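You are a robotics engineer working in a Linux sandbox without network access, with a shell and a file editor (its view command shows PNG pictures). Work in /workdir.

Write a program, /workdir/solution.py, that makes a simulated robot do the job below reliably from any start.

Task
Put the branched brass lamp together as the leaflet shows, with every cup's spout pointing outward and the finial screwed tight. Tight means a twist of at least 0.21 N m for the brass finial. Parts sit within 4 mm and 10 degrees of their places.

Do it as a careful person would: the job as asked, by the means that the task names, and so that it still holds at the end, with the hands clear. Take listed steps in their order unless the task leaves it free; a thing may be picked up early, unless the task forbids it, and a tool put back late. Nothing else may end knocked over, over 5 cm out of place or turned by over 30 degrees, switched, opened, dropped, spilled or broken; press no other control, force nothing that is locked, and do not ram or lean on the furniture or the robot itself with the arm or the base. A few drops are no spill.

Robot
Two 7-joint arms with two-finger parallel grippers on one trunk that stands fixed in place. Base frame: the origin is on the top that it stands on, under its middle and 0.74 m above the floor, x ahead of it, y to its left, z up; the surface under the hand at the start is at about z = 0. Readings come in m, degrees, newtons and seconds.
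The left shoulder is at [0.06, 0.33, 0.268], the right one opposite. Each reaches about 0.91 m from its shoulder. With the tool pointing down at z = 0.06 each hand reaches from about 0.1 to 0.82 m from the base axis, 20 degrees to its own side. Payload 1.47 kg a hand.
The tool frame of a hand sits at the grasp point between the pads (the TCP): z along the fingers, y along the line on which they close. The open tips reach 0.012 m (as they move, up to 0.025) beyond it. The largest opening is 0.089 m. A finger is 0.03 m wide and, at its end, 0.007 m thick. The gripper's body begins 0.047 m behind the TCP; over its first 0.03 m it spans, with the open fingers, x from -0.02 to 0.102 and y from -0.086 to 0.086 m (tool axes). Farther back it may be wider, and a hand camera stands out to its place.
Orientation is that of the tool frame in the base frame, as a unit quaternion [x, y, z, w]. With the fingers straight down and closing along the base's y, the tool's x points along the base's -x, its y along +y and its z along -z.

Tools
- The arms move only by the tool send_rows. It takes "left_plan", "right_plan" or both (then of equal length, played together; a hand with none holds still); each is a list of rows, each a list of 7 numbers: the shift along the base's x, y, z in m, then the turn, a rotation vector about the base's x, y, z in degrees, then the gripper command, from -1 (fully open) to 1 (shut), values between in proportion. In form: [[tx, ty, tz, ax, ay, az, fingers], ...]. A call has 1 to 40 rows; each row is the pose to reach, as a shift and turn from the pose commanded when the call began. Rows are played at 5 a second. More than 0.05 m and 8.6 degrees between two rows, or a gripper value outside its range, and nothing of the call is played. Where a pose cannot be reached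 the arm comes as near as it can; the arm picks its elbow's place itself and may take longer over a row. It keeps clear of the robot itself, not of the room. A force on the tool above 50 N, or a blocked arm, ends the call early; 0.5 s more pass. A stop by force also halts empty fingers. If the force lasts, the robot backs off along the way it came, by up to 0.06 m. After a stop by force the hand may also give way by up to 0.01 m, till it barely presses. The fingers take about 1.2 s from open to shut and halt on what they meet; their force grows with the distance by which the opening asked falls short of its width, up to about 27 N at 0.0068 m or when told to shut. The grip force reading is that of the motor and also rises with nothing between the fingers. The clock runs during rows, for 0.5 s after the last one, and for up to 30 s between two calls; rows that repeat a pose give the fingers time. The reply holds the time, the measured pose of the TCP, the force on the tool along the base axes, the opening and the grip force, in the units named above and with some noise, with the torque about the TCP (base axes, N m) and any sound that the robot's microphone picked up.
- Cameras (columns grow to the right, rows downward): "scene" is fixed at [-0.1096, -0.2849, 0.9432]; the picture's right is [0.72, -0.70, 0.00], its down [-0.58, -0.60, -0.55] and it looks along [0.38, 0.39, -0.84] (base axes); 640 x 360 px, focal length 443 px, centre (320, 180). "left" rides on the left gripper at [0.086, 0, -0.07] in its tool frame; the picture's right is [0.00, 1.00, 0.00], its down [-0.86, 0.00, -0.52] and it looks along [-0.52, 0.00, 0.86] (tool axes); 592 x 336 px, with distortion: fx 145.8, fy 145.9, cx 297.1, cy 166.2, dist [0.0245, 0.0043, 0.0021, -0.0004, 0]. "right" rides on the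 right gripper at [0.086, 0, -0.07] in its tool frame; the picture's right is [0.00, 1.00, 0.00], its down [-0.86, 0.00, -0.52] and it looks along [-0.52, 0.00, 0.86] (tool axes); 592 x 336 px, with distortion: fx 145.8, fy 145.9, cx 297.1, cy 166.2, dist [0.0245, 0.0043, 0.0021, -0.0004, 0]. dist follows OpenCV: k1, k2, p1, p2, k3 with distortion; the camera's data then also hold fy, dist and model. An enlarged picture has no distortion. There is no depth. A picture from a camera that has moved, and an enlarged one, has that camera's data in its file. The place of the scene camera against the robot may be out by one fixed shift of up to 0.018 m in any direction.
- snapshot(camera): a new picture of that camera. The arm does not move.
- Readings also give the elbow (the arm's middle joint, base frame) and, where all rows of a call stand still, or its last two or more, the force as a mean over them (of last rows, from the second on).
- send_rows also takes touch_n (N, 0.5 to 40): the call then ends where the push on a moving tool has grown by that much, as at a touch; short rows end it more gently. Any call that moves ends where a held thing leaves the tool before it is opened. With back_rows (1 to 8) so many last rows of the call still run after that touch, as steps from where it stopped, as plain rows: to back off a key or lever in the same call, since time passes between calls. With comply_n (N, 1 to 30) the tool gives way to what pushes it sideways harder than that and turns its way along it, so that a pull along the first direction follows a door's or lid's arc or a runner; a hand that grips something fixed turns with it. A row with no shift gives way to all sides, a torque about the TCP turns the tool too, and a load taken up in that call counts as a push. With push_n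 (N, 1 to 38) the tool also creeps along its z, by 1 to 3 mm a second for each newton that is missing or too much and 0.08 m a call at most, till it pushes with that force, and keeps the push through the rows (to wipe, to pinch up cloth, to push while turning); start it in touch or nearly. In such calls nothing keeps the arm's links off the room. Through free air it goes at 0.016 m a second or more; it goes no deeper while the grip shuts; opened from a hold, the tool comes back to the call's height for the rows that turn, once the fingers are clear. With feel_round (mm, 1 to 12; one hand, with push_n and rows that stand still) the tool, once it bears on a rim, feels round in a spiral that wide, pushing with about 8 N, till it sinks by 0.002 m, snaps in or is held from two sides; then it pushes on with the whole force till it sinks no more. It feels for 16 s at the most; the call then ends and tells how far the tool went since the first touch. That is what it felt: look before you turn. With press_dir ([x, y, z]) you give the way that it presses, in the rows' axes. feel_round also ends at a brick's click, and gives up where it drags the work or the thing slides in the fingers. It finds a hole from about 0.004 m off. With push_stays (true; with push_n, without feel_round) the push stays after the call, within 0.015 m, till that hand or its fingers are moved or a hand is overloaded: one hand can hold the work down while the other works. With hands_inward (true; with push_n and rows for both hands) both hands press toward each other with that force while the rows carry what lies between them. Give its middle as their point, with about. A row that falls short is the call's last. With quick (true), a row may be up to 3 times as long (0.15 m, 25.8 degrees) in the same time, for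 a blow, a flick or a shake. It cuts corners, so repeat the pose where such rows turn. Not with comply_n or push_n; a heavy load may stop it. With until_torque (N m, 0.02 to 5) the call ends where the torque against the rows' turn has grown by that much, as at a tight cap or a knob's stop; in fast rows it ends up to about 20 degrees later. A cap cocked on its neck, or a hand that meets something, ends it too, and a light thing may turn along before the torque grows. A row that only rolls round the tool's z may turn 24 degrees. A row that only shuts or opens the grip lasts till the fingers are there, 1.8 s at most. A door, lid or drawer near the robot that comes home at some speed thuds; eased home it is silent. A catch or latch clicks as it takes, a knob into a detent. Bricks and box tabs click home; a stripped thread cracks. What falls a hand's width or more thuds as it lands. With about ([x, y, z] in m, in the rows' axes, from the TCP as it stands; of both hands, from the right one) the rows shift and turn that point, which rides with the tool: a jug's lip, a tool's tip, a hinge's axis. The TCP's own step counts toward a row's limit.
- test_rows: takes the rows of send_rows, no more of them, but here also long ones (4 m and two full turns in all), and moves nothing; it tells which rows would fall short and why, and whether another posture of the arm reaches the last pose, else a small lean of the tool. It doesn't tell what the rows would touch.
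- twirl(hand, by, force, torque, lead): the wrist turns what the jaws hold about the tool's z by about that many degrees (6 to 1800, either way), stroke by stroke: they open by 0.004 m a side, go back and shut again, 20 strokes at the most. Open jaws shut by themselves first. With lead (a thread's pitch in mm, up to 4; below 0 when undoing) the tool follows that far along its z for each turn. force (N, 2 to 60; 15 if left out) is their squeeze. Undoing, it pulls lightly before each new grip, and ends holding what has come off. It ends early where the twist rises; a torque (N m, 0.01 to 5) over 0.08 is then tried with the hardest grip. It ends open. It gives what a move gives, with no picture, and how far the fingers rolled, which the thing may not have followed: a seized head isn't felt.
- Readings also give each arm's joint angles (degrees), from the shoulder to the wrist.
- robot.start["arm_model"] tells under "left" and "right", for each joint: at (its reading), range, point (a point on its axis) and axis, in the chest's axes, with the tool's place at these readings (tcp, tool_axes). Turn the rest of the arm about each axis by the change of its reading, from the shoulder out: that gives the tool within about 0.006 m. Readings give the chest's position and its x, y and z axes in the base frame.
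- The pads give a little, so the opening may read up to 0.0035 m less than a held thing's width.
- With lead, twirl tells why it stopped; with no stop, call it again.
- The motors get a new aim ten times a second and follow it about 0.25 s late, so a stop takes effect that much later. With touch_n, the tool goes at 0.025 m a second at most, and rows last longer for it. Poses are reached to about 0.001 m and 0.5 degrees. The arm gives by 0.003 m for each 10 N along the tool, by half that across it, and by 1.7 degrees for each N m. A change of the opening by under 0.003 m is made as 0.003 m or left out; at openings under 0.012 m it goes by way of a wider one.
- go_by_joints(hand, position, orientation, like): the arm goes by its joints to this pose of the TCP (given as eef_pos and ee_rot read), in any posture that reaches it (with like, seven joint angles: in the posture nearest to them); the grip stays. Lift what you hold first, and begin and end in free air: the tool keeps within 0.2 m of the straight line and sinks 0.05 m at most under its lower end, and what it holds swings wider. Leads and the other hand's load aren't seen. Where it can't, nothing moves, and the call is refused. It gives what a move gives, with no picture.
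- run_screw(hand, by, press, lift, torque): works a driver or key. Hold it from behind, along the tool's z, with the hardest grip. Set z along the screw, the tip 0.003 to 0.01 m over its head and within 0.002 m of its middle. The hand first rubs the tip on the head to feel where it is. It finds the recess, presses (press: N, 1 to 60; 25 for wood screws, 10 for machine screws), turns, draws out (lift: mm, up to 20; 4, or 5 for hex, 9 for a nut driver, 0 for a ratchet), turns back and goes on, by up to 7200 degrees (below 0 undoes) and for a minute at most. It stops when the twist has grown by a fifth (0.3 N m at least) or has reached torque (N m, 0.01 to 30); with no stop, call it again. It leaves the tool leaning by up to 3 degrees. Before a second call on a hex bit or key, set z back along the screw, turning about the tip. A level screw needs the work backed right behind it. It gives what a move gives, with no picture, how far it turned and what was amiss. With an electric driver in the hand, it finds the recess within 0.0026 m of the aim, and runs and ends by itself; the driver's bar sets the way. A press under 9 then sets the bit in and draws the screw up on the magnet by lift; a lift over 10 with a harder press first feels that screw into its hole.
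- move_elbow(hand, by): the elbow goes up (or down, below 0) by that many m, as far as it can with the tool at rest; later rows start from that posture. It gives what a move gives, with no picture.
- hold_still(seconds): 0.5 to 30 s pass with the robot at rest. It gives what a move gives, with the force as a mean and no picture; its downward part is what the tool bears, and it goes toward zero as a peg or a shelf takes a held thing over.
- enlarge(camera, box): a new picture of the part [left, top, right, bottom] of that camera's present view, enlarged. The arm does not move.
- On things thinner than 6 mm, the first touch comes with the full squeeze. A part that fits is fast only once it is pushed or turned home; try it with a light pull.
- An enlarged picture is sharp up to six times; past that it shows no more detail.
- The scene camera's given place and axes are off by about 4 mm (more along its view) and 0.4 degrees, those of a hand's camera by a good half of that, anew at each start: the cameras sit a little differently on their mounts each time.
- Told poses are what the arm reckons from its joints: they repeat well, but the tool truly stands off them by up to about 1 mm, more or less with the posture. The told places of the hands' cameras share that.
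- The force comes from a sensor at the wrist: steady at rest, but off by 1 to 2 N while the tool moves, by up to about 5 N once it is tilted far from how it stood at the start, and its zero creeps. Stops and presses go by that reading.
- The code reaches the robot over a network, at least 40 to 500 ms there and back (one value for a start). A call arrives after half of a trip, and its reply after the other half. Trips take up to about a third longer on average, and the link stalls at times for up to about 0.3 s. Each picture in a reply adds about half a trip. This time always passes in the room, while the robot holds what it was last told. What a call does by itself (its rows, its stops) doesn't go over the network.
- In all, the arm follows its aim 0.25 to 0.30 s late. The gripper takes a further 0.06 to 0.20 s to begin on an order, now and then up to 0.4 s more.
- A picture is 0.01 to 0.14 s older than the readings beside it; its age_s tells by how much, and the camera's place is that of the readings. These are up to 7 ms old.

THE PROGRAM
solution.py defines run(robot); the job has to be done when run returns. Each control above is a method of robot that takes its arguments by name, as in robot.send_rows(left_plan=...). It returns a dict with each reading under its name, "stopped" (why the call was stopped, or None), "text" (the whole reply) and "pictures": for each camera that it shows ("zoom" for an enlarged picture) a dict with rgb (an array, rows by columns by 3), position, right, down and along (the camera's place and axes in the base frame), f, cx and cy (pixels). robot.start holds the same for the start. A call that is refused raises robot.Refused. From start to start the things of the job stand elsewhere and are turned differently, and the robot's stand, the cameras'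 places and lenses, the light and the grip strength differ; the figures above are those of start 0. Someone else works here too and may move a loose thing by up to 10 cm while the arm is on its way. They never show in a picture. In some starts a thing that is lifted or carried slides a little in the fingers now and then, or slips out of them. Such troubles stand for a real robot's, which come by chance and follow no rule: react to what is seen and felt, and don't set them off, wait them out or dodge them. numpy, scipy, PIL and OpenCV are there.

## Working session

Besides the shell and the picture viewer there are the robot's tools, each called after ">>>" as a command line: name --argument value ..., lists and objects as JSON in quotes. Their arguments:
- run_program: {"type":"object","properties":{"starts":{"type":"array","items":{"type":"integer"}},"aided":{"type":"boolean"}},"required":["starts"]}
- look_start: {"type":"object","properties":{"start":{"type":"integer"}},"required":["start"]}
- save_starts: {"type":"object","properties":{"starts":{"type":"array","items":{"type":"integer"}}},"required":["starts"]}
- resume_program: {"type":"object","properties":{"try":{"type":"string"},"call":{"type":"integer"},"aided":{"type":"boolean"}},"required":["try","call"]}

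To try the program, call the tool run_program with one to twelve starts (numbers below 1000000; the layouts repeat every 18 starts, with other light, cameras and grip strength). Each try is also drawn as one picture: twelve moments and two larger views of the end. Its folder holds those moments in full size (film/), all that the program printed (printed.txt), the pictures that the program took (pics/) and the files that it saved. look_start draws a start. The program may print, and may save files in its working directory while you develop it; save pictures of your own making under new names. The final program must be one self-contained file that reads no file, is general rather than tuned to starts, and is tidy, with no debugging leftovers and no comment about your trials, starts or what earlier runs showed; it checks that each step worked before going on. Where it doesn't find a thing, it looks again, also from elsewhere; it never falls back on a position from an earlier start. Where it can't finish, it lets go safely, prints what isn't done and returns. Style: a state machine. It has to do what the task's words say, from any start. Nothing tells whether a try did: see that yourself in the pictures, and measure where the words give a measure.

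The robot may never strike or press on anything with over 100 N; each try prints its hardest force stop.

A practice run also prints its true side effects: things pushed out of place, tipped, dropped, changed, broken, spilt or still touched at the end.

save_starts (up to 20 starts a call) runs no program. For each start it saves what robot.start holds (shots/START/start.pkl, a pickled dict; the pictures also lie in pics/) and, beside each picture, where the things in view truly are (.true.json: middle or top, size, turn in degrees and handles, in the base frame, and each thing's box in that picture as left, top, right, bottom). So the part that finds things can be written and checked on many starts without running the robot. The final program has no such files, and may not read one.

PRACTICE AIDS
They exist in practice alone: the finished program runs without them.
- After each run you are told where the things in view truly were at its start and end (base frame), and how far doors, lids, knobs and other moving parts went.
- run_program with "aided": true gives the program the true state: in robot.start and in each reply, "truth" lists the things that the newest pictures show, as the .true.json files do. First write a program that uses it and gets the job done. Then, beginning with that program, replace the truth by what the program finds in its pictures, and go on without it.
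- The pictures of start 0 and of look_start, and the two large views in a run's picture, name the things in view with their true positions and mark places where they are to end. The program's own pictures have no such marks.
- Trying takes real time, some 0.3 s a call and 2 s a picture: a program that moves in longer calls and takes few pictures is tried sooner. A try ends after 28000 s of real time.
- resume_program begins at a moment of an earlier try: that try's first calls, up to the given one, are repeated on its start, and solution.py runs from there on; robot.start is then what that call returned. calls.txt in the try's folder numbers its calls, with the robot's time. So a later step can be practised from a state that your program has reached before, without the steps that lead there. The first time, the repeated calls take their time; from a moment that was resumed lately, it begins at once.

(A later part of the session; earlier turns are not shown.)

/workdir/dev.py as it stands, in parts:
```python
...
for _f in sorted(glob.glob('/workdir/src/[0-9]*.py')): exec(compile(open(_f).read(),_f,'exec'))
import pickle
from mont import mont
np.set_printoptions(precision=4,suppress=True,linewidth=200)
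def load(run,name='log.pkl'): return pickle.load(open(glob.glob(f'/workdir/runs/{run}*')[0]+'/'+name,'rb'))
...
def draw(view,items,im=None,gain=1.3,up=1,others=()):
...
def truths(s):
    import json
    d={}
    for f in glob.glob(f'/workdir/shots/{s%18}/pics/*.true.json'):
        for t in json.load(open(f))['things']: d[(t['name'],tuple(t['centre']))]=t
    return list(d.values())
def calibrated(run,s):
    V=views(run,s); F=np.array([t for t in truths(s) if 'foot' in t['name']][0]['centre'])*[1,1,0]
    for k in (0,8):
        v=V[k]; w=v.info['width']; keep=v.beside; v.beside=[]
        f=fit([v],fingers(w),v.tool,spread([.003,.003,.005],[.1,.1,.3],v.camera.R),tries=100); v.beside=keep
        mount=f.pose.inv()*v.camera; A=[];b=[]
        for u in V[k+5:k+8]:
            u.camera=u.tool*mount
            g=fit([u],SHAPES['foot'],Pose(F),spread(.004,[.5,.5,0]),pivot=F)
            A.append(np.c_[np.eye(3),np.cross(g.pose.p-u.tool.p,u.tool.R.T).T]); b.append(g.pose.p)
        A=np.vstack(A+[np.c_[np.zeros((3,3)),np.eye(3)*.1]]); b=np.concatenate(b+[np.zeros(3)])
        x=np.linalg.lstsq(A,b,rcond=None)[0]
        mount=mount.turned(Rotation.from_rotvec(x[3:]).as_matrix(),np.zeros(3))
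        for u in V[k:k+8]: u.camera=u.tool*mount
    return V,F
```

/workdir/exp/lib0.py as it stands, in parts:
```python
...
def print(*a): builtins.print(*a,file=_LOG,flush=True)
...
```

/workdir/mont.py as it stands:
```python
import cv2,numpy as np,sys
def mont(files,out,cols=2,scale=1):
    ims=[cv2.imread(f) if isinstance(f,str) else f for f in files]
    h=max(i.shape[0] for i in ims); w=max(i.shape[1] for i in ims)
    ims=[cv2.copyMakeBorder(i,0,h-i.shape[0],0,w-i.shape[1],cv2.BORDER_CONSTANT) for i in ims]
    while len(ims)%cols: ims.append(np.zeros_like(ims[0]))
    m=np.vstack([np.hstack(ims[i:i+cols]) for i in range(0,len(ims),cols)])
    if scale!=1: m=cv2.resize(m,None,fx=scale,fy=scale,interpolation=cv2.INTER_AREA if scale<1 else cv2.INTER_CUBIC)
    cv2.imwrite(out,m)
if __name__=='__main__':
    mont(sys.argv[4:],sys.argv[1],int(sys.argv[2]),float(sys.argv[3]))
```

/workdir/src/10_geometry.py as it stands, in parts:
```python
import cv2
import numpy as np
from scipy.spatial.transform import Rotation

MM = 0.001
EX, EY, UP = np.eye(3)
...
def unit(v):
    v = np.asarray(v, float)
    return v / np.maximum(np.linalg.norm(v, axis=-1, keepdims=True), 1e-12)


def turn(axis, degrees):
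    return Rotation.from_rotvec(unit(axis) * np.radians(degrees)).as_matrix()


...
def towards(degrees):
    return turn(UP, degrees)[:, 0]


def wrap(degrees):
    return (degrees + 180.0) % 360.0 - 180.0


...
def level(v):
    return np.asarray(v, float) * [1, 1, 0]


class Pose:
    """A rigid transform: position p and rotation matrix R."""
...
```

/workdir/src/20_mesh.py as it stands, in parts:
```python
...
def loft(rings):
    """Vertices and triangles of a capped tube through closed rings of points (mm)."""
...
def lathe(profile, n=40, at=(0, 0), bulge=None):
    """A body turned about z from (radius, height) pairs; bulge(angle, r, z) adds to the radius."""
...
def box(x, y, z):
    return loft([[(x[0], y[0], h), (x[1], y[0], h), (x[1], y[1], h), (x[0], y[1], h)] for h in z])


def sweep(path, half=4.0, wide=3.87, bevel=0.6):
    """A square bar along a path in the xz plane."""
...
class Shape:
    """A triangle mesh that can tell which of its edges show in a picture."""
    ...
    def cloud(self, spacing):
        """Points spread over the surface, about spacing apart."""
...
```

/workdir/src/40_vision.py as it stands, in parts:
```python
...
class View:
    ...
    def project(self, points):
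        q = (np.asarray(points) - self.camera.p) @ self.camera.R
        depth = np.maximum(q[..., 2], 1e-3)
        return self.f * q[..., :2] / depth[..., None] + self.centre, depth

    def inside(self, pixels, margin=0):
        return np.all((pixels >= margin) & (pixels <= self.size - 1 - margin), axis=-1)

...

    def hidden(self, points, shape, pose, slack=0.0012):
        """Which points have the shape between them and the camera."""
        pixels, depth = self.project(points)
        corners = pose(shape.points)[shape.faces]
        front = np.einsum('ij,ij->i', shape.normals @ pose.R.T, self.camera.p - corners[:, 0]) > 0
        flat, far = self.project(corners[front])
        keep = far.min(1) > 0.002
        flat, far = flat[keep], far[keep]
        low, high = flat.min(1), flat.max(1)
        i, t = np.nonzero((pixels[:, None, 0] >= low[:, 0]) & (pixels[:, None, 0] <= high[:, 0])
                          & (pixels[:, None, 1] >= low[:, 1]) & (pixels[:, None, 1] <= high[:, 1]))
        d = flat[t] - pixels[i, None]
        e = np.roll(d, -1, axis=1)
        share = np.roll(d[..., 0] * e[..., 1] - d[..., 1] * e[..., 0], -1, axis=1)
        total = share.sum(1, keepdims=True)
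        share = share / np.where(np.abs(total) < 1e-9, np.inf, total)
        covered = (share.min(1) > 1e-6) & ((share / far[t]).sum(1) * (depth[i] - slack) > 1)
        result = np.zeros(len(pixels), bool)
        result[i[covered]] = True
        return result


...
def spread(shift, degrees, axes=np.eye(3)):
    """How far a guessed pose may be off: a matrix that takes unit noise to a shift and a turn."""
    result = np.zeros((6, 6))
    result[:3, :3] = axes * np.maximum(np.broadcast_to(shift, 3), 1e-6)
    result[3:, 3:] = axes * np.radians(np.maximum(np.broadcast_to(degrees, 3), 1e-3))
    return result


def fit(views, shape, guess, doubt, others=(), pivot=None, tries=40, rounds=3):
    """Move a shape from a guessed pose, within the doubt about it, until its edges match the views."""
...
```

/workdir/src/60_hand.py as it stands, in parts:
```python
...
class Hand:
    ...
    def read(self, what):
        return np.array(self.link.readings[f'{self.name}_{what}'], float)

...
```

View /workdir/m0.png

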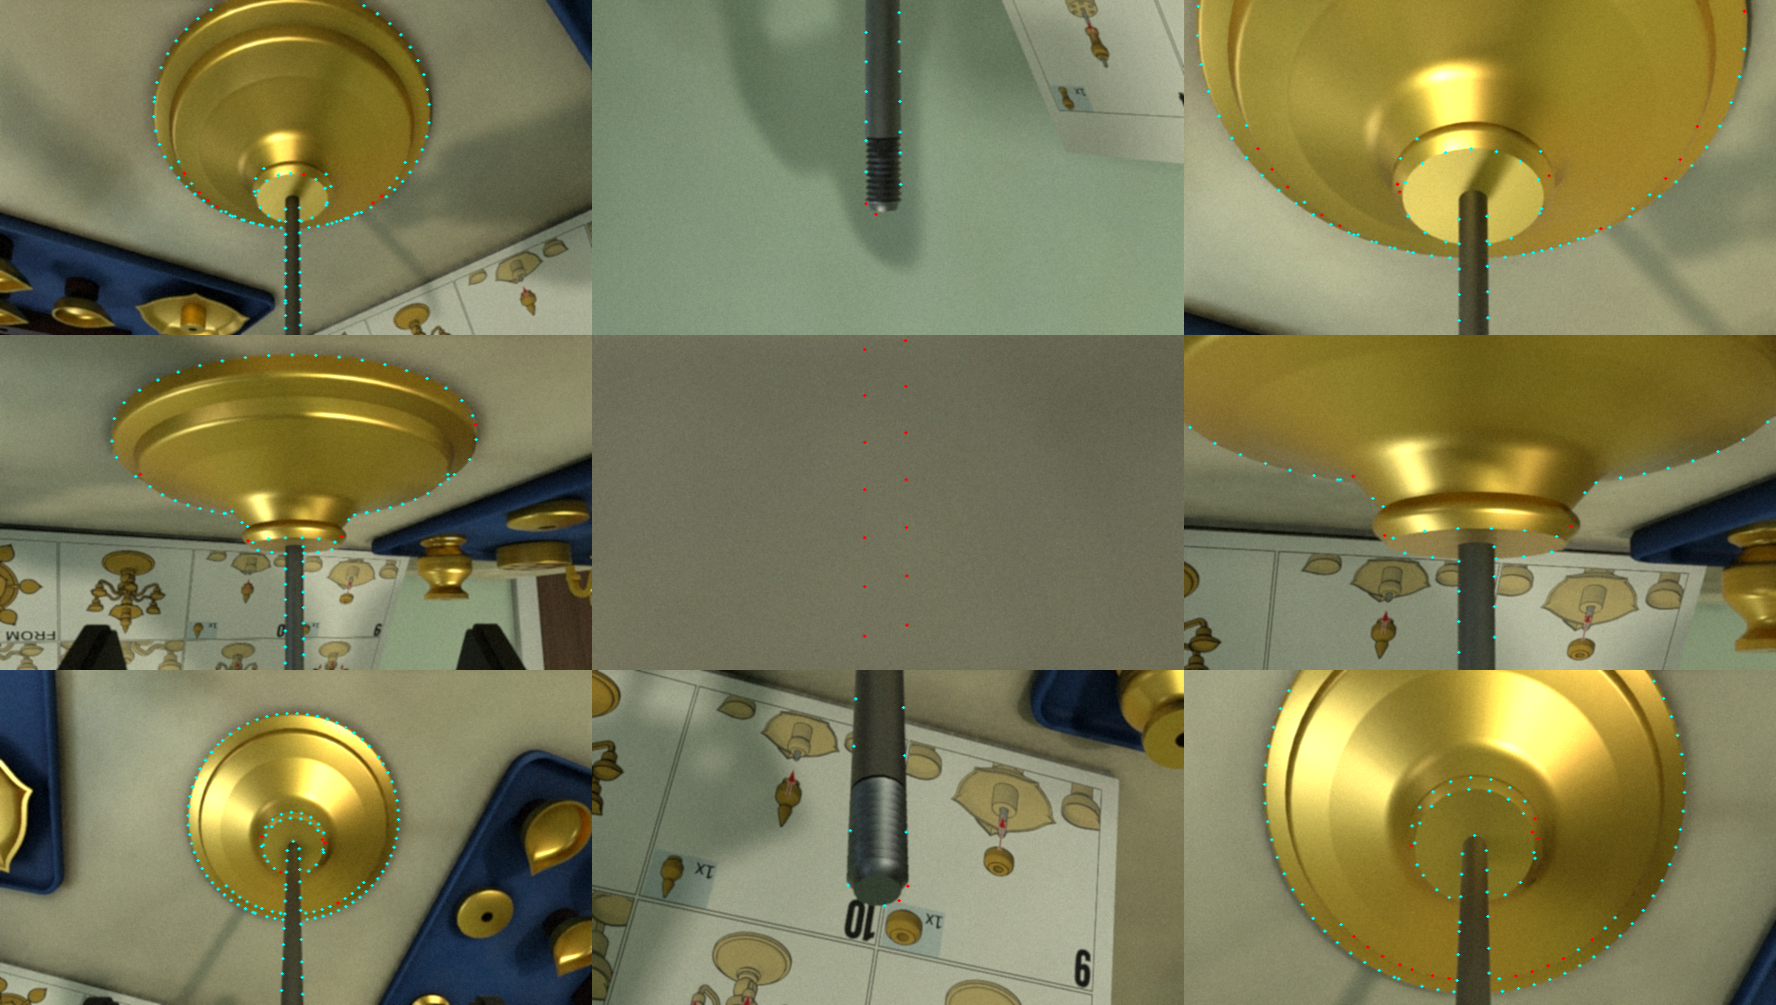

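```bash
cd /workdir; cat > src/30_parts.py <<'E'
# ---------------------------------------------------------------- the gripper and the things, in mm

MOUNT = Pose([0.086, 0, -0.07], turn(EY, -31.17) @ turn(UP, 90))


def tip_reach(width):
    """How far the fingertips stand beyond the TCP at an opening."""
    return float(np.interp(width / MM, [0, 15, 30, 45, 60, 75, 88.8], [24.6, 25.1, 24.8, 23.4, 21, 17.1, 12.2])) * MM


def rounded(x, y, corner):
    """The outline of a rectangle with rounded corners."""
    centres = [(x[1] - corner, y[1] - corner), (x[0] + corner, y[1] - corner),
               (x[0] + corner, y[0] + corner), (x[1] - corner, y[0] + corner)]
    return [(u + corner * np.cos(a), v + corner * np.sin(a))
            for k, (u, v) in enumerate(centres) for a in np.radians(90 * k + np.array([0, 30, 60, 90]))]


def fingers(width):
    tip = tip_reach(width) / MM
    pieces = []
    for side in (-1, 1):
        for half, z, y, corner in [(14.7, (tip - 44.8, tip - 1.4), (0, 2.2), 2.7),
                                   (15, (tip - 46, tip + 0.1), (2.2, 7.35), 2.15),
                                   (8.2, (tip - 50, tip - 10), (7.35, 13.7), 3.2)]:
            pieces.append(loft([[(u, side * (width / MM / 2 + face), v) for u, v in rounded((-half, half), z, corner)]
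                                for face in y]))
    return Shape(pieces, crease=120)


def hand_boxes(width):
    """Boxes round the hand, in its tool frame: four for the fingers, then the rest."""
    tip, gap = tip_reach(width) / MM, width / MM / 2
    wide = max(63, gap + 42)
    boxes = [((-x, x), sorted((side * (gap + y[0]), side * (gap + y[1]))), z) for x, y, z in
             [(15, (0, 7.4), (tip - 46, tip)), (8.2, (7.4, 13.7), (tip - 46, tip - 10)),
              (14, (0, 22), (tip - 52, tip - 36))] for side in (-1, 1)]
    boxes += [((-20, 20), (-wide, wide), (-80, min(tip - 50, -47))), ((-30, 30), (-50, 50), (-80, -47)),
              ((-20, 20), (gap + 14, wide), (-50, tip - 50)), ((-20, 20), (-wide, -gap - 14), (-50, tip - 50)),
              ((-45, 45), (-63, 63), (-170, -80)), ((-57, -30), (-19, 19), (-120, -79)),
              ((76, 111), (-13, 13), (-100, -64)), ((35, 90), (-13, 13), (-130, -84))]
    return np.array(boxes) * MM


def bored(profile, n=40):
    """A turned part with a bore for the rod, chamfered below."""
    return lathe([(4.55, 1.2), (5.75, 0), *profile, (4.55, profile[-1][1]), (4.55, 1.3)], n)


def spout(a, r, z):
    return 9.8 * np.exp(-np.abs(wrap(np.degrees(a))) / 14.65) * np.clip((z - 16.7) / 15.6, 0, 1) ** 1.26 * (r > 12)


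def dish_points(a, r, z):
    return 8.2 * np.exp(-np.abs((np.degrees(a) + 36) % 72 - 36) / 6.4) * np.clip((z - 5) / 9.2, 0, 1) * (r > 30)


def rod(start):
    return lathe([(3.8, z) for z in np.linspace(start, 235.1, 5)] + [(2.65, 236)], 24)


def tray(side):
    rings = [[(x, y, z) for x, y in rounded((d - 135, 135 - d), (d - 145, 145 - d), 16 - d)]
             for d, z in [(1, 0), (0, 12), (3, 12), (4, 4)]]
    return Shape([loft(rings), box((-105, 35), sorted((14 * side, 36 * side)), (4, 25.5)),
                  box((-105, 35), sorted((80 * side, 96 * side)), (4, 17.5))])


class Kind:
    """A sort of thing: its shape, how often it looks alike in a turn (0: round) and how to hold it."""

    def __init__(self, name, shape, count=1, symmetry=0, seat=None, grip=None, spacing=0.003):
        self.name, self.shape, self.count, self.symmetry, self.seat = name, shape, count, symmetry, seat
        self.cloud = shape.cloud(spacing)
        if grip:
            x, z, self.width, self.depth = np.array(grip) * MM
            self.grip = np.array([x, 0, z])


ROD_TOP = 0.236
TRAY_FLOOR = 0.004
HOLES = [Pose(20 * MM * (towards(a) + UP), turn(UP, a)) for a in range(0, 360, 60)]
HOLE_RIM = 4.2 * MM * np.array([(1, 1, 0), (-1, 1, 0), (-1, -1, 0), (1, -1, 0)])
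PEG_TIP = np.array([0, 0, -15]) * MM
SOCKET = Pose(np.array([75.9, 0, 17]) * MM)
ROD_TIP = Shape([rod(205)])

FOOT = Kind('foot', Shape([lathe([(73.6, 0), (73.6, 5.2), (70.7, 7.6), (65.5, 8.3), (63.6, 12.8), (55.9, 14.8),
                                  (27.8, 23.4), (19.9, 32.4), (21.2, 34.5), (19, 40)], 72), rod(39)]), spacing=0.004)
THICK_STEM = Kind('thick stem', Shape([bored([(18, 0), (17.7, 4.1), (12.2, 7.4), (12.5, 9.3), (20.7, 17), (20.7, 28.9),
                                              (12, 38.3), (11.6, 41.5), (16.8, 45.8), (17.1, 50)])]),
                  seat=0.040, grip=(0, 23, 41.4, 10))
HUB = Kind('hub', Shape([bored([(26, 0), (29, 3), (29, 19.4), (28.4, 20)], 48)], [h(HOLE_RIM) / MM for h in HOLES]),
           symmetry=6, seat=0.090, grip=(0, 11.5, 58, 6))
SLIM_STEM = Kind('slim stem', Shape([bored([(12.3, 0), (12.4, 5.8), (8.9, 10.1), (10.3, 31.7), (15.7, 41.4),
                                            (15.6, 52.2), (10.5, 56.5), (11, 60)])]),
                 seat=0.110, grip=(0, 47, 31.4, 11))
ARM = Kind('arm', Shape([sweep([(0.4, 4), (1.1, 11.3), (2, 15.7), (3.5, 18.5), (6, 21), (14.1, 24.7), (17.8, 25.4),
                                (21.7, 24.8), (25.6, 23.2), (28.8, 20), (35.6, 8.3), (38, 4.4), (41.7, 1.5),
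                                (45.1, -0.2), (65, -4.3), (68, -4.5), (70.9, -3.3), (73.6, -0.8), (74.9, 3.3),
                                (75.8, 12.3)]),
                         sweep([(0, -15), (0, 0.5)], 3.87, 3.9, 0.5), box((-4.1, 7.9), (-4.5, 4.5), (0, 4.5)),
                         lathe([(6.2, 12), (11.4, 17.2), (11.4, 30.9), (9.45, 30.9), (9.45, 17)], 32, (75.9, 0))],
                        crease=60),
           count=6, symmetry=1, grip=(75.9, 24, 22.8, 9), spacing=0.0025)
CUP = Kind('cup', Shape([lathe([(7, 0), (8, 1), (8, 16.7), (19.2, 21.9), (20.7, 25.9), (20.7, 32.3), (18.7, 32.3),
                                (18.2, 25.9), (10, 21.9)], 72, bulge=spout)]),
           count=6, symmetry=1, grip=(0, 29, 41.4, 9))
RING = Kind('ring', Shape([bored([(11.4, 0), (20.6, 2.8), (20.5, 11.3), (10.4, 14)])]),
            seat=0.170, grip=(0, 7, 41, 5.5))
DISH = Kind('dish', Shape([lathe([(4.55, 1.2), (5.75, 0), (20, 0), (42, 5), (48.3, 14.2), (46.1, 14.2), (40, 6),
                                  (12.25, 4), (12.25, 24), (4.55, 24), (4.55, 1.3)], 90, bulge=dish_points)]),
            symmetry=5, seat=0.184, grip=(0, 15, 24.5, 7))
BEAD = Kind('bead', Shape([bored([(10, 0), (14.2, 3.4), (14.2, 12.7), (10.2, 16)])]),
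            seat=0.208, grip=(0, 8, 28.4, 5.5))
FINIAL = Kind('finial', Shape([lathe([(4.55, 10), (4.55, 1.2), (5.75, 0), (11.1, 0), (11, 5), (16, 11.2),
                                      (15.9, 23.5), (7.1, 34.4), (8.9, 40.7), (1.5, 63.3)])]),
              seat=0.224, grip=(0, 17, 32, 9))
LEAFLET_ORDER = [THICK_STEM, HUB, SLIM_STEM, ARM, CUP, RING, DISH, BEAD, FINIAL]

TRAYS = [Kind('tray', tray(side), spacing=0.003) for side in (1, -1)]
HOLDER = Kind('cup holder', Shape([lathe([(16, 0), (16, 15)])]))
LEAFLET = Kind('leaflet', Shape([loft([[(0, y, 3), (149, y, 261), (195, y, 0)] for y in (-210, 210)])]), spacing=0.008)
POST = Kind('post', Shape([lathe([(50, 0), (50, 110)])]), spacing=0.008)
PEDESTAL = Kind('pedestal', Shape([lathe([(64, 0), (64, 12), (48, 16), (50, 180), (50, 320)])]), spacing=0.006)


class Thing:
    def __init__(self, kind, pose):
        self.kind, self.pose = kind, pose
        self.fitted = False

    @property
    def middle(self):
        return self.pose(self.kind.shape.middle)

    @property
    def points(self):
        return self.pose(self.kind.cloud)


E
cat > src/45_finding.py <<'E'
# ---------------------------------------------------------------- finding things

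CELL = 0.0025


def resting(kind, standing):
    """The rotations in which a part is looked for: standing as it should, or in any other way."""
    if kind is ARM:
        return [turn(UP, yaw) @ turn(EX, roll) @ turn(EY, 5 * (abs(roll) < 45)) for yaw in range(0, 360, 10)
                for roll in (0, -25, 25, -65, 65, -92, 92)] * (not standing)
    spins = [0] if not kind.symmetry else np.arange(0, 360 / kind.symmetry, 30 if kind is CUP else 18)
    if standing or kind is FOOT:
        return [turn(UP, spin) for spin in spins] * standing
    upside_down = [turn(UP, spin) @ turn(EX, 180) for spin in spins if kind not in (RING, BEAD, FINIAL)]
    lean = {CUP: 60, FINIAL: 100}.get(kind, 90)
    lying = [turn(UP, yaw) @ turn(EY, lean) @ turn(UP, spin) for yaw in range(0, 360, 20)
             for spin in (spins[1::2] if kind is CUP else [0]) if kind is not DISH]
    return upside_down + lying


@lru_cache(maxsize=None)
def patterns(kind, standing):
    """For each rest of a part: points within it and points just beside it, which tell it from others."""
    rng = np.random.default_rng(0)
    result = []
    for R in resting(kind, standing):
        points = kind.cloud[kind.cloud[:, 2] < 0.07] @ R.T
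        plan = np.zeros((200, 200), np.uint8)
        cells = np.round(points[:, :2] / MM).astype(int) + 100
        plan[tuple(cells.T)] = 1
        plan = cv2.morphologyEx(plan, cv2.MORPH_CLOSE, np.ones((7, 7), np.uint8))
        inner = rng.permutation(points[cv2.distanceTransform(plan, cv2.DIST_L2, 3)[tuple(cells.T)] > 2])[:48]
        apart = cv2.distanceTransform(1 - plan, cv2.DIST_L2, 3)
        beside = (rng.permutation(np.argwhere((apart > 3.5) & (apart < 6)))[:40] - 100) * MM
        outer = np.c_[beside, points[cKDTree(points[:, :2]).query(beside)[1], 2]]
        result.append((R, inner, outer, points[:, 2].min()))
    return result


class Hull:
    """The space over the table in cells, each rated by how much of a colour all views show there."""

    def __init__(self, views, colour, low, high):
        self.low = np.array(low, float)
        size = ((np.array(high) - low) / CELL).astype(int) + 1
        least, total, seen = np.ones(size, np.float32), np.zeros(size, np.float32), np.zeros(size, np.float32)
        for view in views:
            shade = view.likeness(colour)
            layers = np.dstack([view.flattened(shade, self.low + k * CELL * UP, CELL, size[:2]) for k in range(size[2])])
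            shown = layers >= 0
            least = np.where(shown, np.minimum(least, layers), least)
            total += layers * shown
            seen += shown
        self.rating = (0.7 * least + 0.3 * total / np.maximum(seen, 1)) * (seen >= 2)

    def at(self, points):
        cells = np.round((points - self.low) / CELL).astype(int)
        return self.rating[tuple(np.moveaxis(np.clip(cells, 0, np.array(self.rating.shape) - 1), -1, 0))]

    def clear(self, thing):
        """Forget the cells over and under a thing."""
        points = thing.points
        cells = np.round((points[points[:, 2] < 0.08] - self.low)[:, :2] / CELL).astype(int)
        cells = cells[np.all((cells >= 0) & (cells < self.rating.shape[:2]), axis=1)]
        plan = np.zeros(self.rating.shape[:2], np.uint8)
        plan[tuple(cells.T)] = 1
        self.rating[cv2.dilate(plan, np.ones((3, 3), np.uint8)) > 0] = 0

    def guesses(self, kind, standing):
        """Rated poses at which a part would fill the cells."""
        filled = self.low + CELL * np.argwhere(self.rating > 0.55)
        for R, inner, outer, lowest in patterns(kind, standing):
            places = filled - inner[0]
            lift = places[:, 2] + lowest
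            places = places[(lift > -0.002) & (lift < (0.006 if standing else 0.024))]
            for few in (inner[1:4], inner[4:12]):
                places = places[self.at(places[:, None] + few).mean(1) > 0.55]
            scores = self.at(places[:, None] + inner).mean(1) - 0.7 * self.at(places[:, None] + outer).mean(1)
            while len(scores) and scores.max() > 0.5:
                best = places[scores.argmax()]
                yield scores.max(), Thing(kind, Pose(best, R))
                scores = np.where(np.linalg.norm(level(places - best), axis=1) < 0.02, 0, scores)


def showing(views, thing, most=3):
    """The views that show a thing best."""
    good = [view for view in views if view.inside(view.project(thing.middle)[0], 25)]
    return sorted(good, key=lambda view: np.linalg.norm(view.camera.p - thing.middle))[:most]


def confirm(views, hull, thing, standing):
    """Fit a guessed part to the views; returns how well it then matches them, from 0 to 1."""
    kind = thing.kind
    spin = 0 if not kind.symmetry else 8
    doubt = spread(0.002, [0.5, 0.5, spin]) if standing else spread([0.002, 0.002, 0.004], [8, 8, 5])
    result = fit(showing(views, thing), kind.shape, thing.pose, doubt, tries=24)
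    thing.pose = result.pose
    core = thing.pose(0.9 * kind.cloud[kind.cloud[:, 2] < 0.07][::5] + 0.1 * kind.shape.middle * (kind is not FOOT))
    return result.found * min(1, hull.at(core).mean() + 0.35) * (thing.points[:, 2].min() > -0.004)


def find_parts(views, kinds, low, high, known=()):
    """The brass parts of these kinds that the views show in a region, besides the known things."""
    hull = Hull(views, 'brass', low, high)
    found = []
    for thing in known:
        hull.clear(thing)
    for standing in (True, False):
        wanted = [kind for kind in kinds if sum(thing.kind is kind for _, thing in found) < kind.count]
        guesses = sorted((g for kind in wanted for g in hull.guesses(kind, standing)), key=lambda g: -g[0])
        while guesses:
            top, first = guesses[0]
            near = [g for g in guesses if np.linalg.norm(level(g[1].middle - first.middle)) < 0.012]
            guesses = [g for g in guesses if g not in near]
            tried, trials = [], []
            for score, thing in near:
                if score > top - 0.25 and tried.count(thing.kind) < (6 if thing.kind is ARM else 4) and len(tried) < 10:
                    tried.append(thing.kind)
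                    trials.append((confirm(views, hull, thing, standing) + 0.1 * score, thing))
            merit, thing = max(trials, key=lambda trial: trial[0])
            TRACE(top, [(round(m, 2), t.kind.name) for m, t in trials], thing)
            if merit > 0.85:
                found.append((merit, thing))
                hull.clear(thing)
                guesses = [g for g in guesses if np.linalg.norm(level(g[1].middle - thing.middle)) > 0.15
                           or hull.at(g[1].points[::7]).mean() > 0.3]
    found.sort(key=lambda entry: -entry[0])
    return [thing for kind in kinds for thing in [t for _, t in found if t.kind is kind][:kind.count]]


def find_trays(views, low, high):
    hull = Hull(views, 'blue', [*low[:2], 0.008], [*high[:2], 0.009])
    blue = cv2.morphologyEx((hull.rating[..., 0] > 0.5).astype(np.uint8), cv2.MORPH_OPEN, np.ones((2, 2), np.uint8))
    trays = []
    for contour in cv2.findContours(blue, cv2.RETR_EXTERNAL, cv2.CHAIN_APPROX_SIMPLE)[0]:
        centre, size, degrees = cv2.minAreaRect(np.ascontiguousarray(contour[..., ::-1]))
        if min(size) * CELL > 0.2:
            guess = Pose(level(hull.low) + CELL * np.r_[centre, 0], turn(UP, (degrees + 45) % 90 - 45))
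            fits = [fit(showing(views, Thing(kind, guess)), kind.shape, guess, spread([0.003, 0.003, 0], [0, 0, 1]))
                    for kind in TRAYS]
            best = int(np.argmax([result.found for result in fits]))
            trays.append(Thing(TRAYS[best], fits[best].pose))
    return trays


def find_leaflet(views):
    """The leaflet's stand, by the contrast along the lower edge and the sides of its white face."""
    slope = unit([149, 0, 258])
    edge = [(y * EY, slope) for y in np.linspace(-0.2, 0.2, 12)]
    edge += [(side * 0.21 * EY + d * slope, -side * EY) for side in (-1, 1) for d in np.linspace(0.01, 0.13, 7)]
    probes = np.array([[p + 0.004 * inward, p - 0.004 * inward] for p, inward in edge]) + 0.003 * UP
    places = np.stack(np.meshgrid(np.arange(0.36, 0.66, 0.004), np.arange(-0.2, 0.25, 0.005), 0), -1).reshape(-1, 3)
    trials = []
    for yaw in range(-14, 15, 2):
        points = places[:, None, None] + probes @ turn(UP, yaw).T
        score = np.zeros(len(places))
        for view in views:
            pixels = view.project(points)[0]
            tone = cv2.remap(view.tone[..., 2].copy(), pixels.reshape(len(places), -1, 2).astype(np.float32), None,
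                             cv2.INTER_LINEAR).reshape(len(places), -1, 2)
            score += (np.clip(tone[..., 0] - tone[..., 1], -0.2, 0.2) * view.inside(pixels, 20).all(2)).sum(1)
        trials.append((score.max(), Pose(places[score.argmax()], turn(UP, yaw))))
    return Thing(LEAFLET, max(trials, key=lambda trial: trial[0])[1])


E
python3 - <<'E'
s=open('/workdir/src/40_vision.py').read()
s=s.replace('''    def hidden(self, points''','''    def likeness(self, colour):
        """How much each pixel looks like brass or like a blue tray; far below 0 behind the hand."""
        yellow = self.tone @ np.array([0.6, 0.4, -1], np.float32)
        yellow -= np.median(yellow[(yellow > -0.1) & (yellow < 0.4)])
        result = np.clip((yellow - 0.15) / 0.22 if colour == 'brass' else (-yellow - 0.2) / 0.2, 0, 1)
        for shape, pose in self.beside:
            for face in np.round(self.project(pose(shape.points))[0][shape.faces]).astype(np.int32):
                cv2.fillConvexPoly(result, face, -100)
        return result

    def flattened(self, image, corner, cell, size):
        """An image of this view, laid on a level grid; far below 0 outside it."""
        lens = np.array([[self.f, 0, self.centre[0]], [0, self.f, self.centre[1]], [0, 0, 1]])
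        warp = lens @ self.camera.R.T @ np.c_[cell * EY, cell * EX, corner - self.camera.p]
        return cv2.warpPerspective(image, warp, (int(size[1]), int(size[0])), borderValue=-100,
                                   flags=cv2.INTER_LINEAR | cv2.WARP_INVERSE_MAP)

    def hidden(self, points''')
open('/workdir/src/40_vision.py','w').write(s)
s=open('/workdir/src/10_geometry.py').read()
s=s.replace('''import cv2
import numpy as np
''','''from functools import lru_cache

import cv2
import numpy as np
from scipy.spatial import cKDTree
''')
open('/workdir/src/10_geometry.py','w').write(s)
s=open('/workdir/dev.py').read()
s=s.replace("SHAPES['foot']","FOOT.shape")
s=s.replace("import pickle\n","import pickle\nTRACE=lambda *a:None\n",1)
open('/workdir/dev.py','w').write(s)
E
cat > t12.py <<'E'
from dev import *
import dev
def tr(top,trials,t): print('   %.2f'%top,np.round(t.middle,3),trials)
if len(sys.argv)>2: dev.TRACE=tr
ims=[]
for s in eval(sys.argv[1]):
    V,F=calibrated('010',s); S=V[2:5]+V[10:13]
    low,high=(.02,-.72,0),(.68,.72,.07)
    t0=time.time(); trays=find_trays(S,low,high); t1=time.time(); leaf=find_leaflet(S); t2=time.time()
    P=find_parts(S,[FOOT]+LEAFLET_ORDER,low,high,[leaf]); t3=time.time()
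    print(s,'times %.1f %.1f %.1f'%(t1-t0,t2-t1,t3-t2),[(t.pose.p,round(t.pose.yaw,1),TRAYS.index(t.kind)) for t in trays],leaf.pose.p,leaf.pose.yaw,len(P))
    T=truths(s)
    for t in T:
        if 'foot' in t['name']: continue
        p=min(P,key=lambda p:np.linalg.norm(p.middle-t['centre']))
        e=(p.middle-t['centre'])*1e3
        if np.linalg.norm(e)>3.5 or p.kind is ARM or p.kind.name.split()[0] not in t['name']: print('     ',t['name'],p.kind.name,np.round(e,1),t['yaw'],round(p.pose.yaw),t['tilt'],round(p.pose.tilt))
    for w in (S[2],S[5]): ims.append(draw(w,[(p.kind.shape,p.pose) for p in P+[leaf]],gain=1.7))
mont(ims,'m0.png',2,.85)
E
python3 t12.py 2, 1
```

```text
   0.93 [0.328 0.331 0.019] [(np.float64(0.99), 'cup'), (np.float64(0.91), 'cup'), (np.float64(0.95), 'cup'), (np.float64(0.81), 'cup'), (np.float64(0.72), 'thick stem'), (np.float64(0.64), 'finial')]
   0.93 [0.436 0.27  0.03 ] [(np.float64(0.68), 'cup'), (np.float64(0.61), 'cup'), (np.float64(0.64), 'cup'), (np.float64(0.69), 'cup'), (np.float64(1.05), 'thick stem'), (np.float64(0.64), 'ring'), (np.float64(0.63), 'slim stem'), (np.float64(0.52), 'finial'), (np.float64(0.48), 'bead')]
   0.88 [0.311 0.11  0.118] [(np.float64(0.93), 'foot')]
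   0.88 [ 0.425 -0.146  0.017] [(np.float64(1.08), 'dish'), (np.float64(0.8), 'dish'), (np.float64(1.0), 'dish'), (np.float64(0.98), 'dish')]
   0.86 [0.439 0.366 0.014] [(np.float64(0.51), 'cup'), (np.float64(1.0), 'hub'), (np.float64(0.69), 'hub'), (np.float64(0.69), 'hub'), (np.float64(1.0), 'hub'), (np.float64(0.48), 'cup'), (np.float64(0.51), 'cup'), (np.float64(0.46), 'cup'), (np.float64(0.48), 'ring'), (np.float64(0.43), 'bead')]
   0.85 [0.36  0.559 0.011] [(np.float64(0.68), 'bead')]
   0.79 [ 0.438 -0.254  0.013] [(np.float64(0.93), 'bead')]
   0.76 [ 0.437 -0.326  0.021] [(np.float64(0.71), 'bead'), (np.float32(0.38), 'cup'), (np.float32(0.34), 'cup'), (np.float32(0.35), 'cup'), (np.float32(0.38), 'cup')]
   0.76 [0.331 0.262 0.01 ] [(np.float64(0.96), 'ring'), (np.float64(0.07), 'cup'), (np.float64(0.07), 'cup'), (np.float64(0.07), 'cup'), (np.float64(0.06), 'cup'), (np.float32(0.49), 'bead'), (np.float64(0.62), 'finial')]
   0.67 [0.438 0.455 0.035] [(np.float32(0.88), 'slim stem')]
   0.64 [ 0.259 -0.121  0.02 ] [(np.float64(0.89), 'cup'), (np.float64(0.9), 'cup'), (np.float64(0.98), 'cup'), (np.float64(0.9), 'cup')]
   0.57 [0.252 0.334 0.02 ] [(np.float32(0.88), 'cup')]
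   0.56 [ 0.326 -0.159  0.02 ] [(np.float32(0.79), 'cup'), (np.float32(0.88), 'cup')]
   0.55 [ 0.257 -0.19   0.02 ] [(np.float32(0.81), 'cup')]
   0.52 [ 0.346 -0.366  0.033] [(np.float32(0.49), 'finial')]
   0.89 [0.336 0.534 0.012] [(np.float64(1.0), 'arm'), (np.float64(0.97), 'arm'), (np.float64(0.98), 'arm'), (np.float64(0.97), 'arm')]
   0.83 [ 0.369 -0.336  0.023] [(np.float32(0.94), 'arm'), (np.float32(0.93), 'arm')]
   0.81 [0.187 0.491 0.019] [(np.float64(1.02), 'arm'), (np.float64(0.98), 'arm'), (np.float32(0.36), 'arm')]
   0.77 [0.362 0.416 0.026] [(np.float64(1.04), 'arm'), (np.float32(0.47), 'arm'), (np.float64(1.01), 'arm'), (np.float64(1.02), 'arm')]
   0.75 [ 0.435 -0.329  0.019] [(np.float32(0.44), 'cup'), (np.float32(0.07), 'cup'), (np.float32(0.52), 'cup'), (np.float32(0.5), 'cup'), (np.float32(0.43), 'finial'), (np.float32(0.4), 'finial')]
   0.72 [ 0.25  -0.188  0.031] [(np.float32(0.8), 'cup'), (np.float32(0.81), 'cup'), (np.float32(0.74), 'cup'), (np.float32(0.81), 'cup')]
   0.72 [ 0.237 -0.335  0.015] [(np.float32(1.03), 'arm'), (np.float32(1.03), 'arm'), (np.float32(1.01), 'arm'), (np.float32(1.02), 'arm'), (np.float32(0.05), 'arm'), (np.float32(1.01), 'arm')]
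   0.70 [0.26  0.254 0.024] [(np.float32(0.84), 'cup'), (np.float32(0.83), 'cup'), (np.float32(0.75), 'cup'), (np.float32(0.81), 'cup')]
   0.67 [ 0.437 -0.332  0.027] [(np.float32(0.48), 'cup'), (np.float32(0.46), 'cup'), (np.float32(0.4), 'cup'), (np.float32(0.47), 'cup')]
   0.67 [ 0.467 -0.337  0.014] [(np.float32(0.07), 'arm'), (np.float32(0.06), 'arm')]
   0.67 [0.244 0.265 0.026] [(np.float32(0.88), 'cup'), (np.float32(0.83), 'cup'), (np.float32(0.73), 'cup'), (np.float32(0.59), 'cup')]
   0.65 [ 0.448 -0.324  0.019] [(np.float32(0.34), 'cup'), (np.float32(0.42), 'cup')]
   0.65 [ 0.298 -0.041  0.019] [(np.float64(0.89), 'arm'), (np.float64(0.91), 'arm'), (np.float32(0.49), 'arm'), (np.float32(0.34), 'arm')]
   0.64 [ 0.265 -0.189  0.037] [(np.float32(0.82), 'cup'), (np.float32(0.69), 'cup'), (np.float32(0.74), 'cup'), (np.float32(0.87), 'cup')]
   0.62 [ 0.407 -0.315  0.015] [(np.float32(0.45), 'arm'), (np.float32(0.05), 'arm')]
   0.62 [ 0.447 -0.302  0.023] [(np.float32(0.06), 'arm'), (np.float32(0.31), 'arm')]
   0.61 [ 0.44  -0.353  0.012] [(np.float32(0.06), 'arm')]
   0.57 [ 0.401 -0.334  0.016] [(np.float32(0.36), 'arm')]
   0.56 [ 0.47  -0.323  0.016] [(np.float32(0.06), 'arm')]
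   0.56 [ 0.406 -0.3    0.023] [(np.float32(0.06), 'arm'), (np.float32(0.3), 'arm'), (np.float32(0.05), 'arm')]
   0.56 [ 0.418 -0.347  0.023] [(np.float32(0.37), 'arm')]
   0.55 [ 0.455 -0.349  0.016] [(np.float32(0.06), 'arm')]
2 times 0.6 3.2 9.0 [(array([ 0.3504,  0.3705, -0.    ]), 0.1, 0), (array([ 0.3496, -0.2287, -0.    ]), 0.1, 1)] [0.52  0.035 0.   ] -2.0 19
      brass oil dish dish [2.9 3.5 0.6] -90.0 36 0 1
      lamp arm arm [-0.5  1.1  0.6] -25.0 -25 63 66
      oil cup cup [ 4.6  5.9 16.9] 0.0 1 0 43
      lamp arm arm [-0.2  0.8  1. ] -22.0 -22 7 7
      lamp arm arm [-0.3  1.   1.3] -127.0 -128 7 8
      lamp arm arm [ 0.2 -0.  -0. ] -174.0 -174 11 12
      oil cup cup [-7.9 -1.3  0. ] 0.0 -154 0 0
      lamp arm arm [-0.1  0.2  0. ] 59.0 59 15 15
```

```bash
cd /workdir; cat > t10.py <<'E'
from dev import *
ims=[]
for s in (2,8):
  V,F=calibrated('010',s)
  for k,c in ((10,(.438,-.325,.03)),(11,(.438,-.325,.03)),(12,(.438,-.325,.03)),(2,(.26,.3,.03)),(3,(.26,.3,.03)),(4,(.26,.3,.03))):
    v=V[k]; u=v.project(np.array(c))[0].astype(int); L=v.likeness('brass')
    sl=np.s_[max(u[1]-60,0):u[1]+60,u[0]-60:u[0]+60]
    ims.append(np.vstack([np.clip(v.rgb[sl][:,:,::-1]*1.8,0,255).astype(np.uint8),cv2.cvtColor((np.clip(L[sl],0,1)*255).astype(np.uint8),cv2.COLOR_GRAY2BGR)]))
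mont(ims,'m0.png',6,2)
E
python3 t10.py
```

```text
(no output)
```

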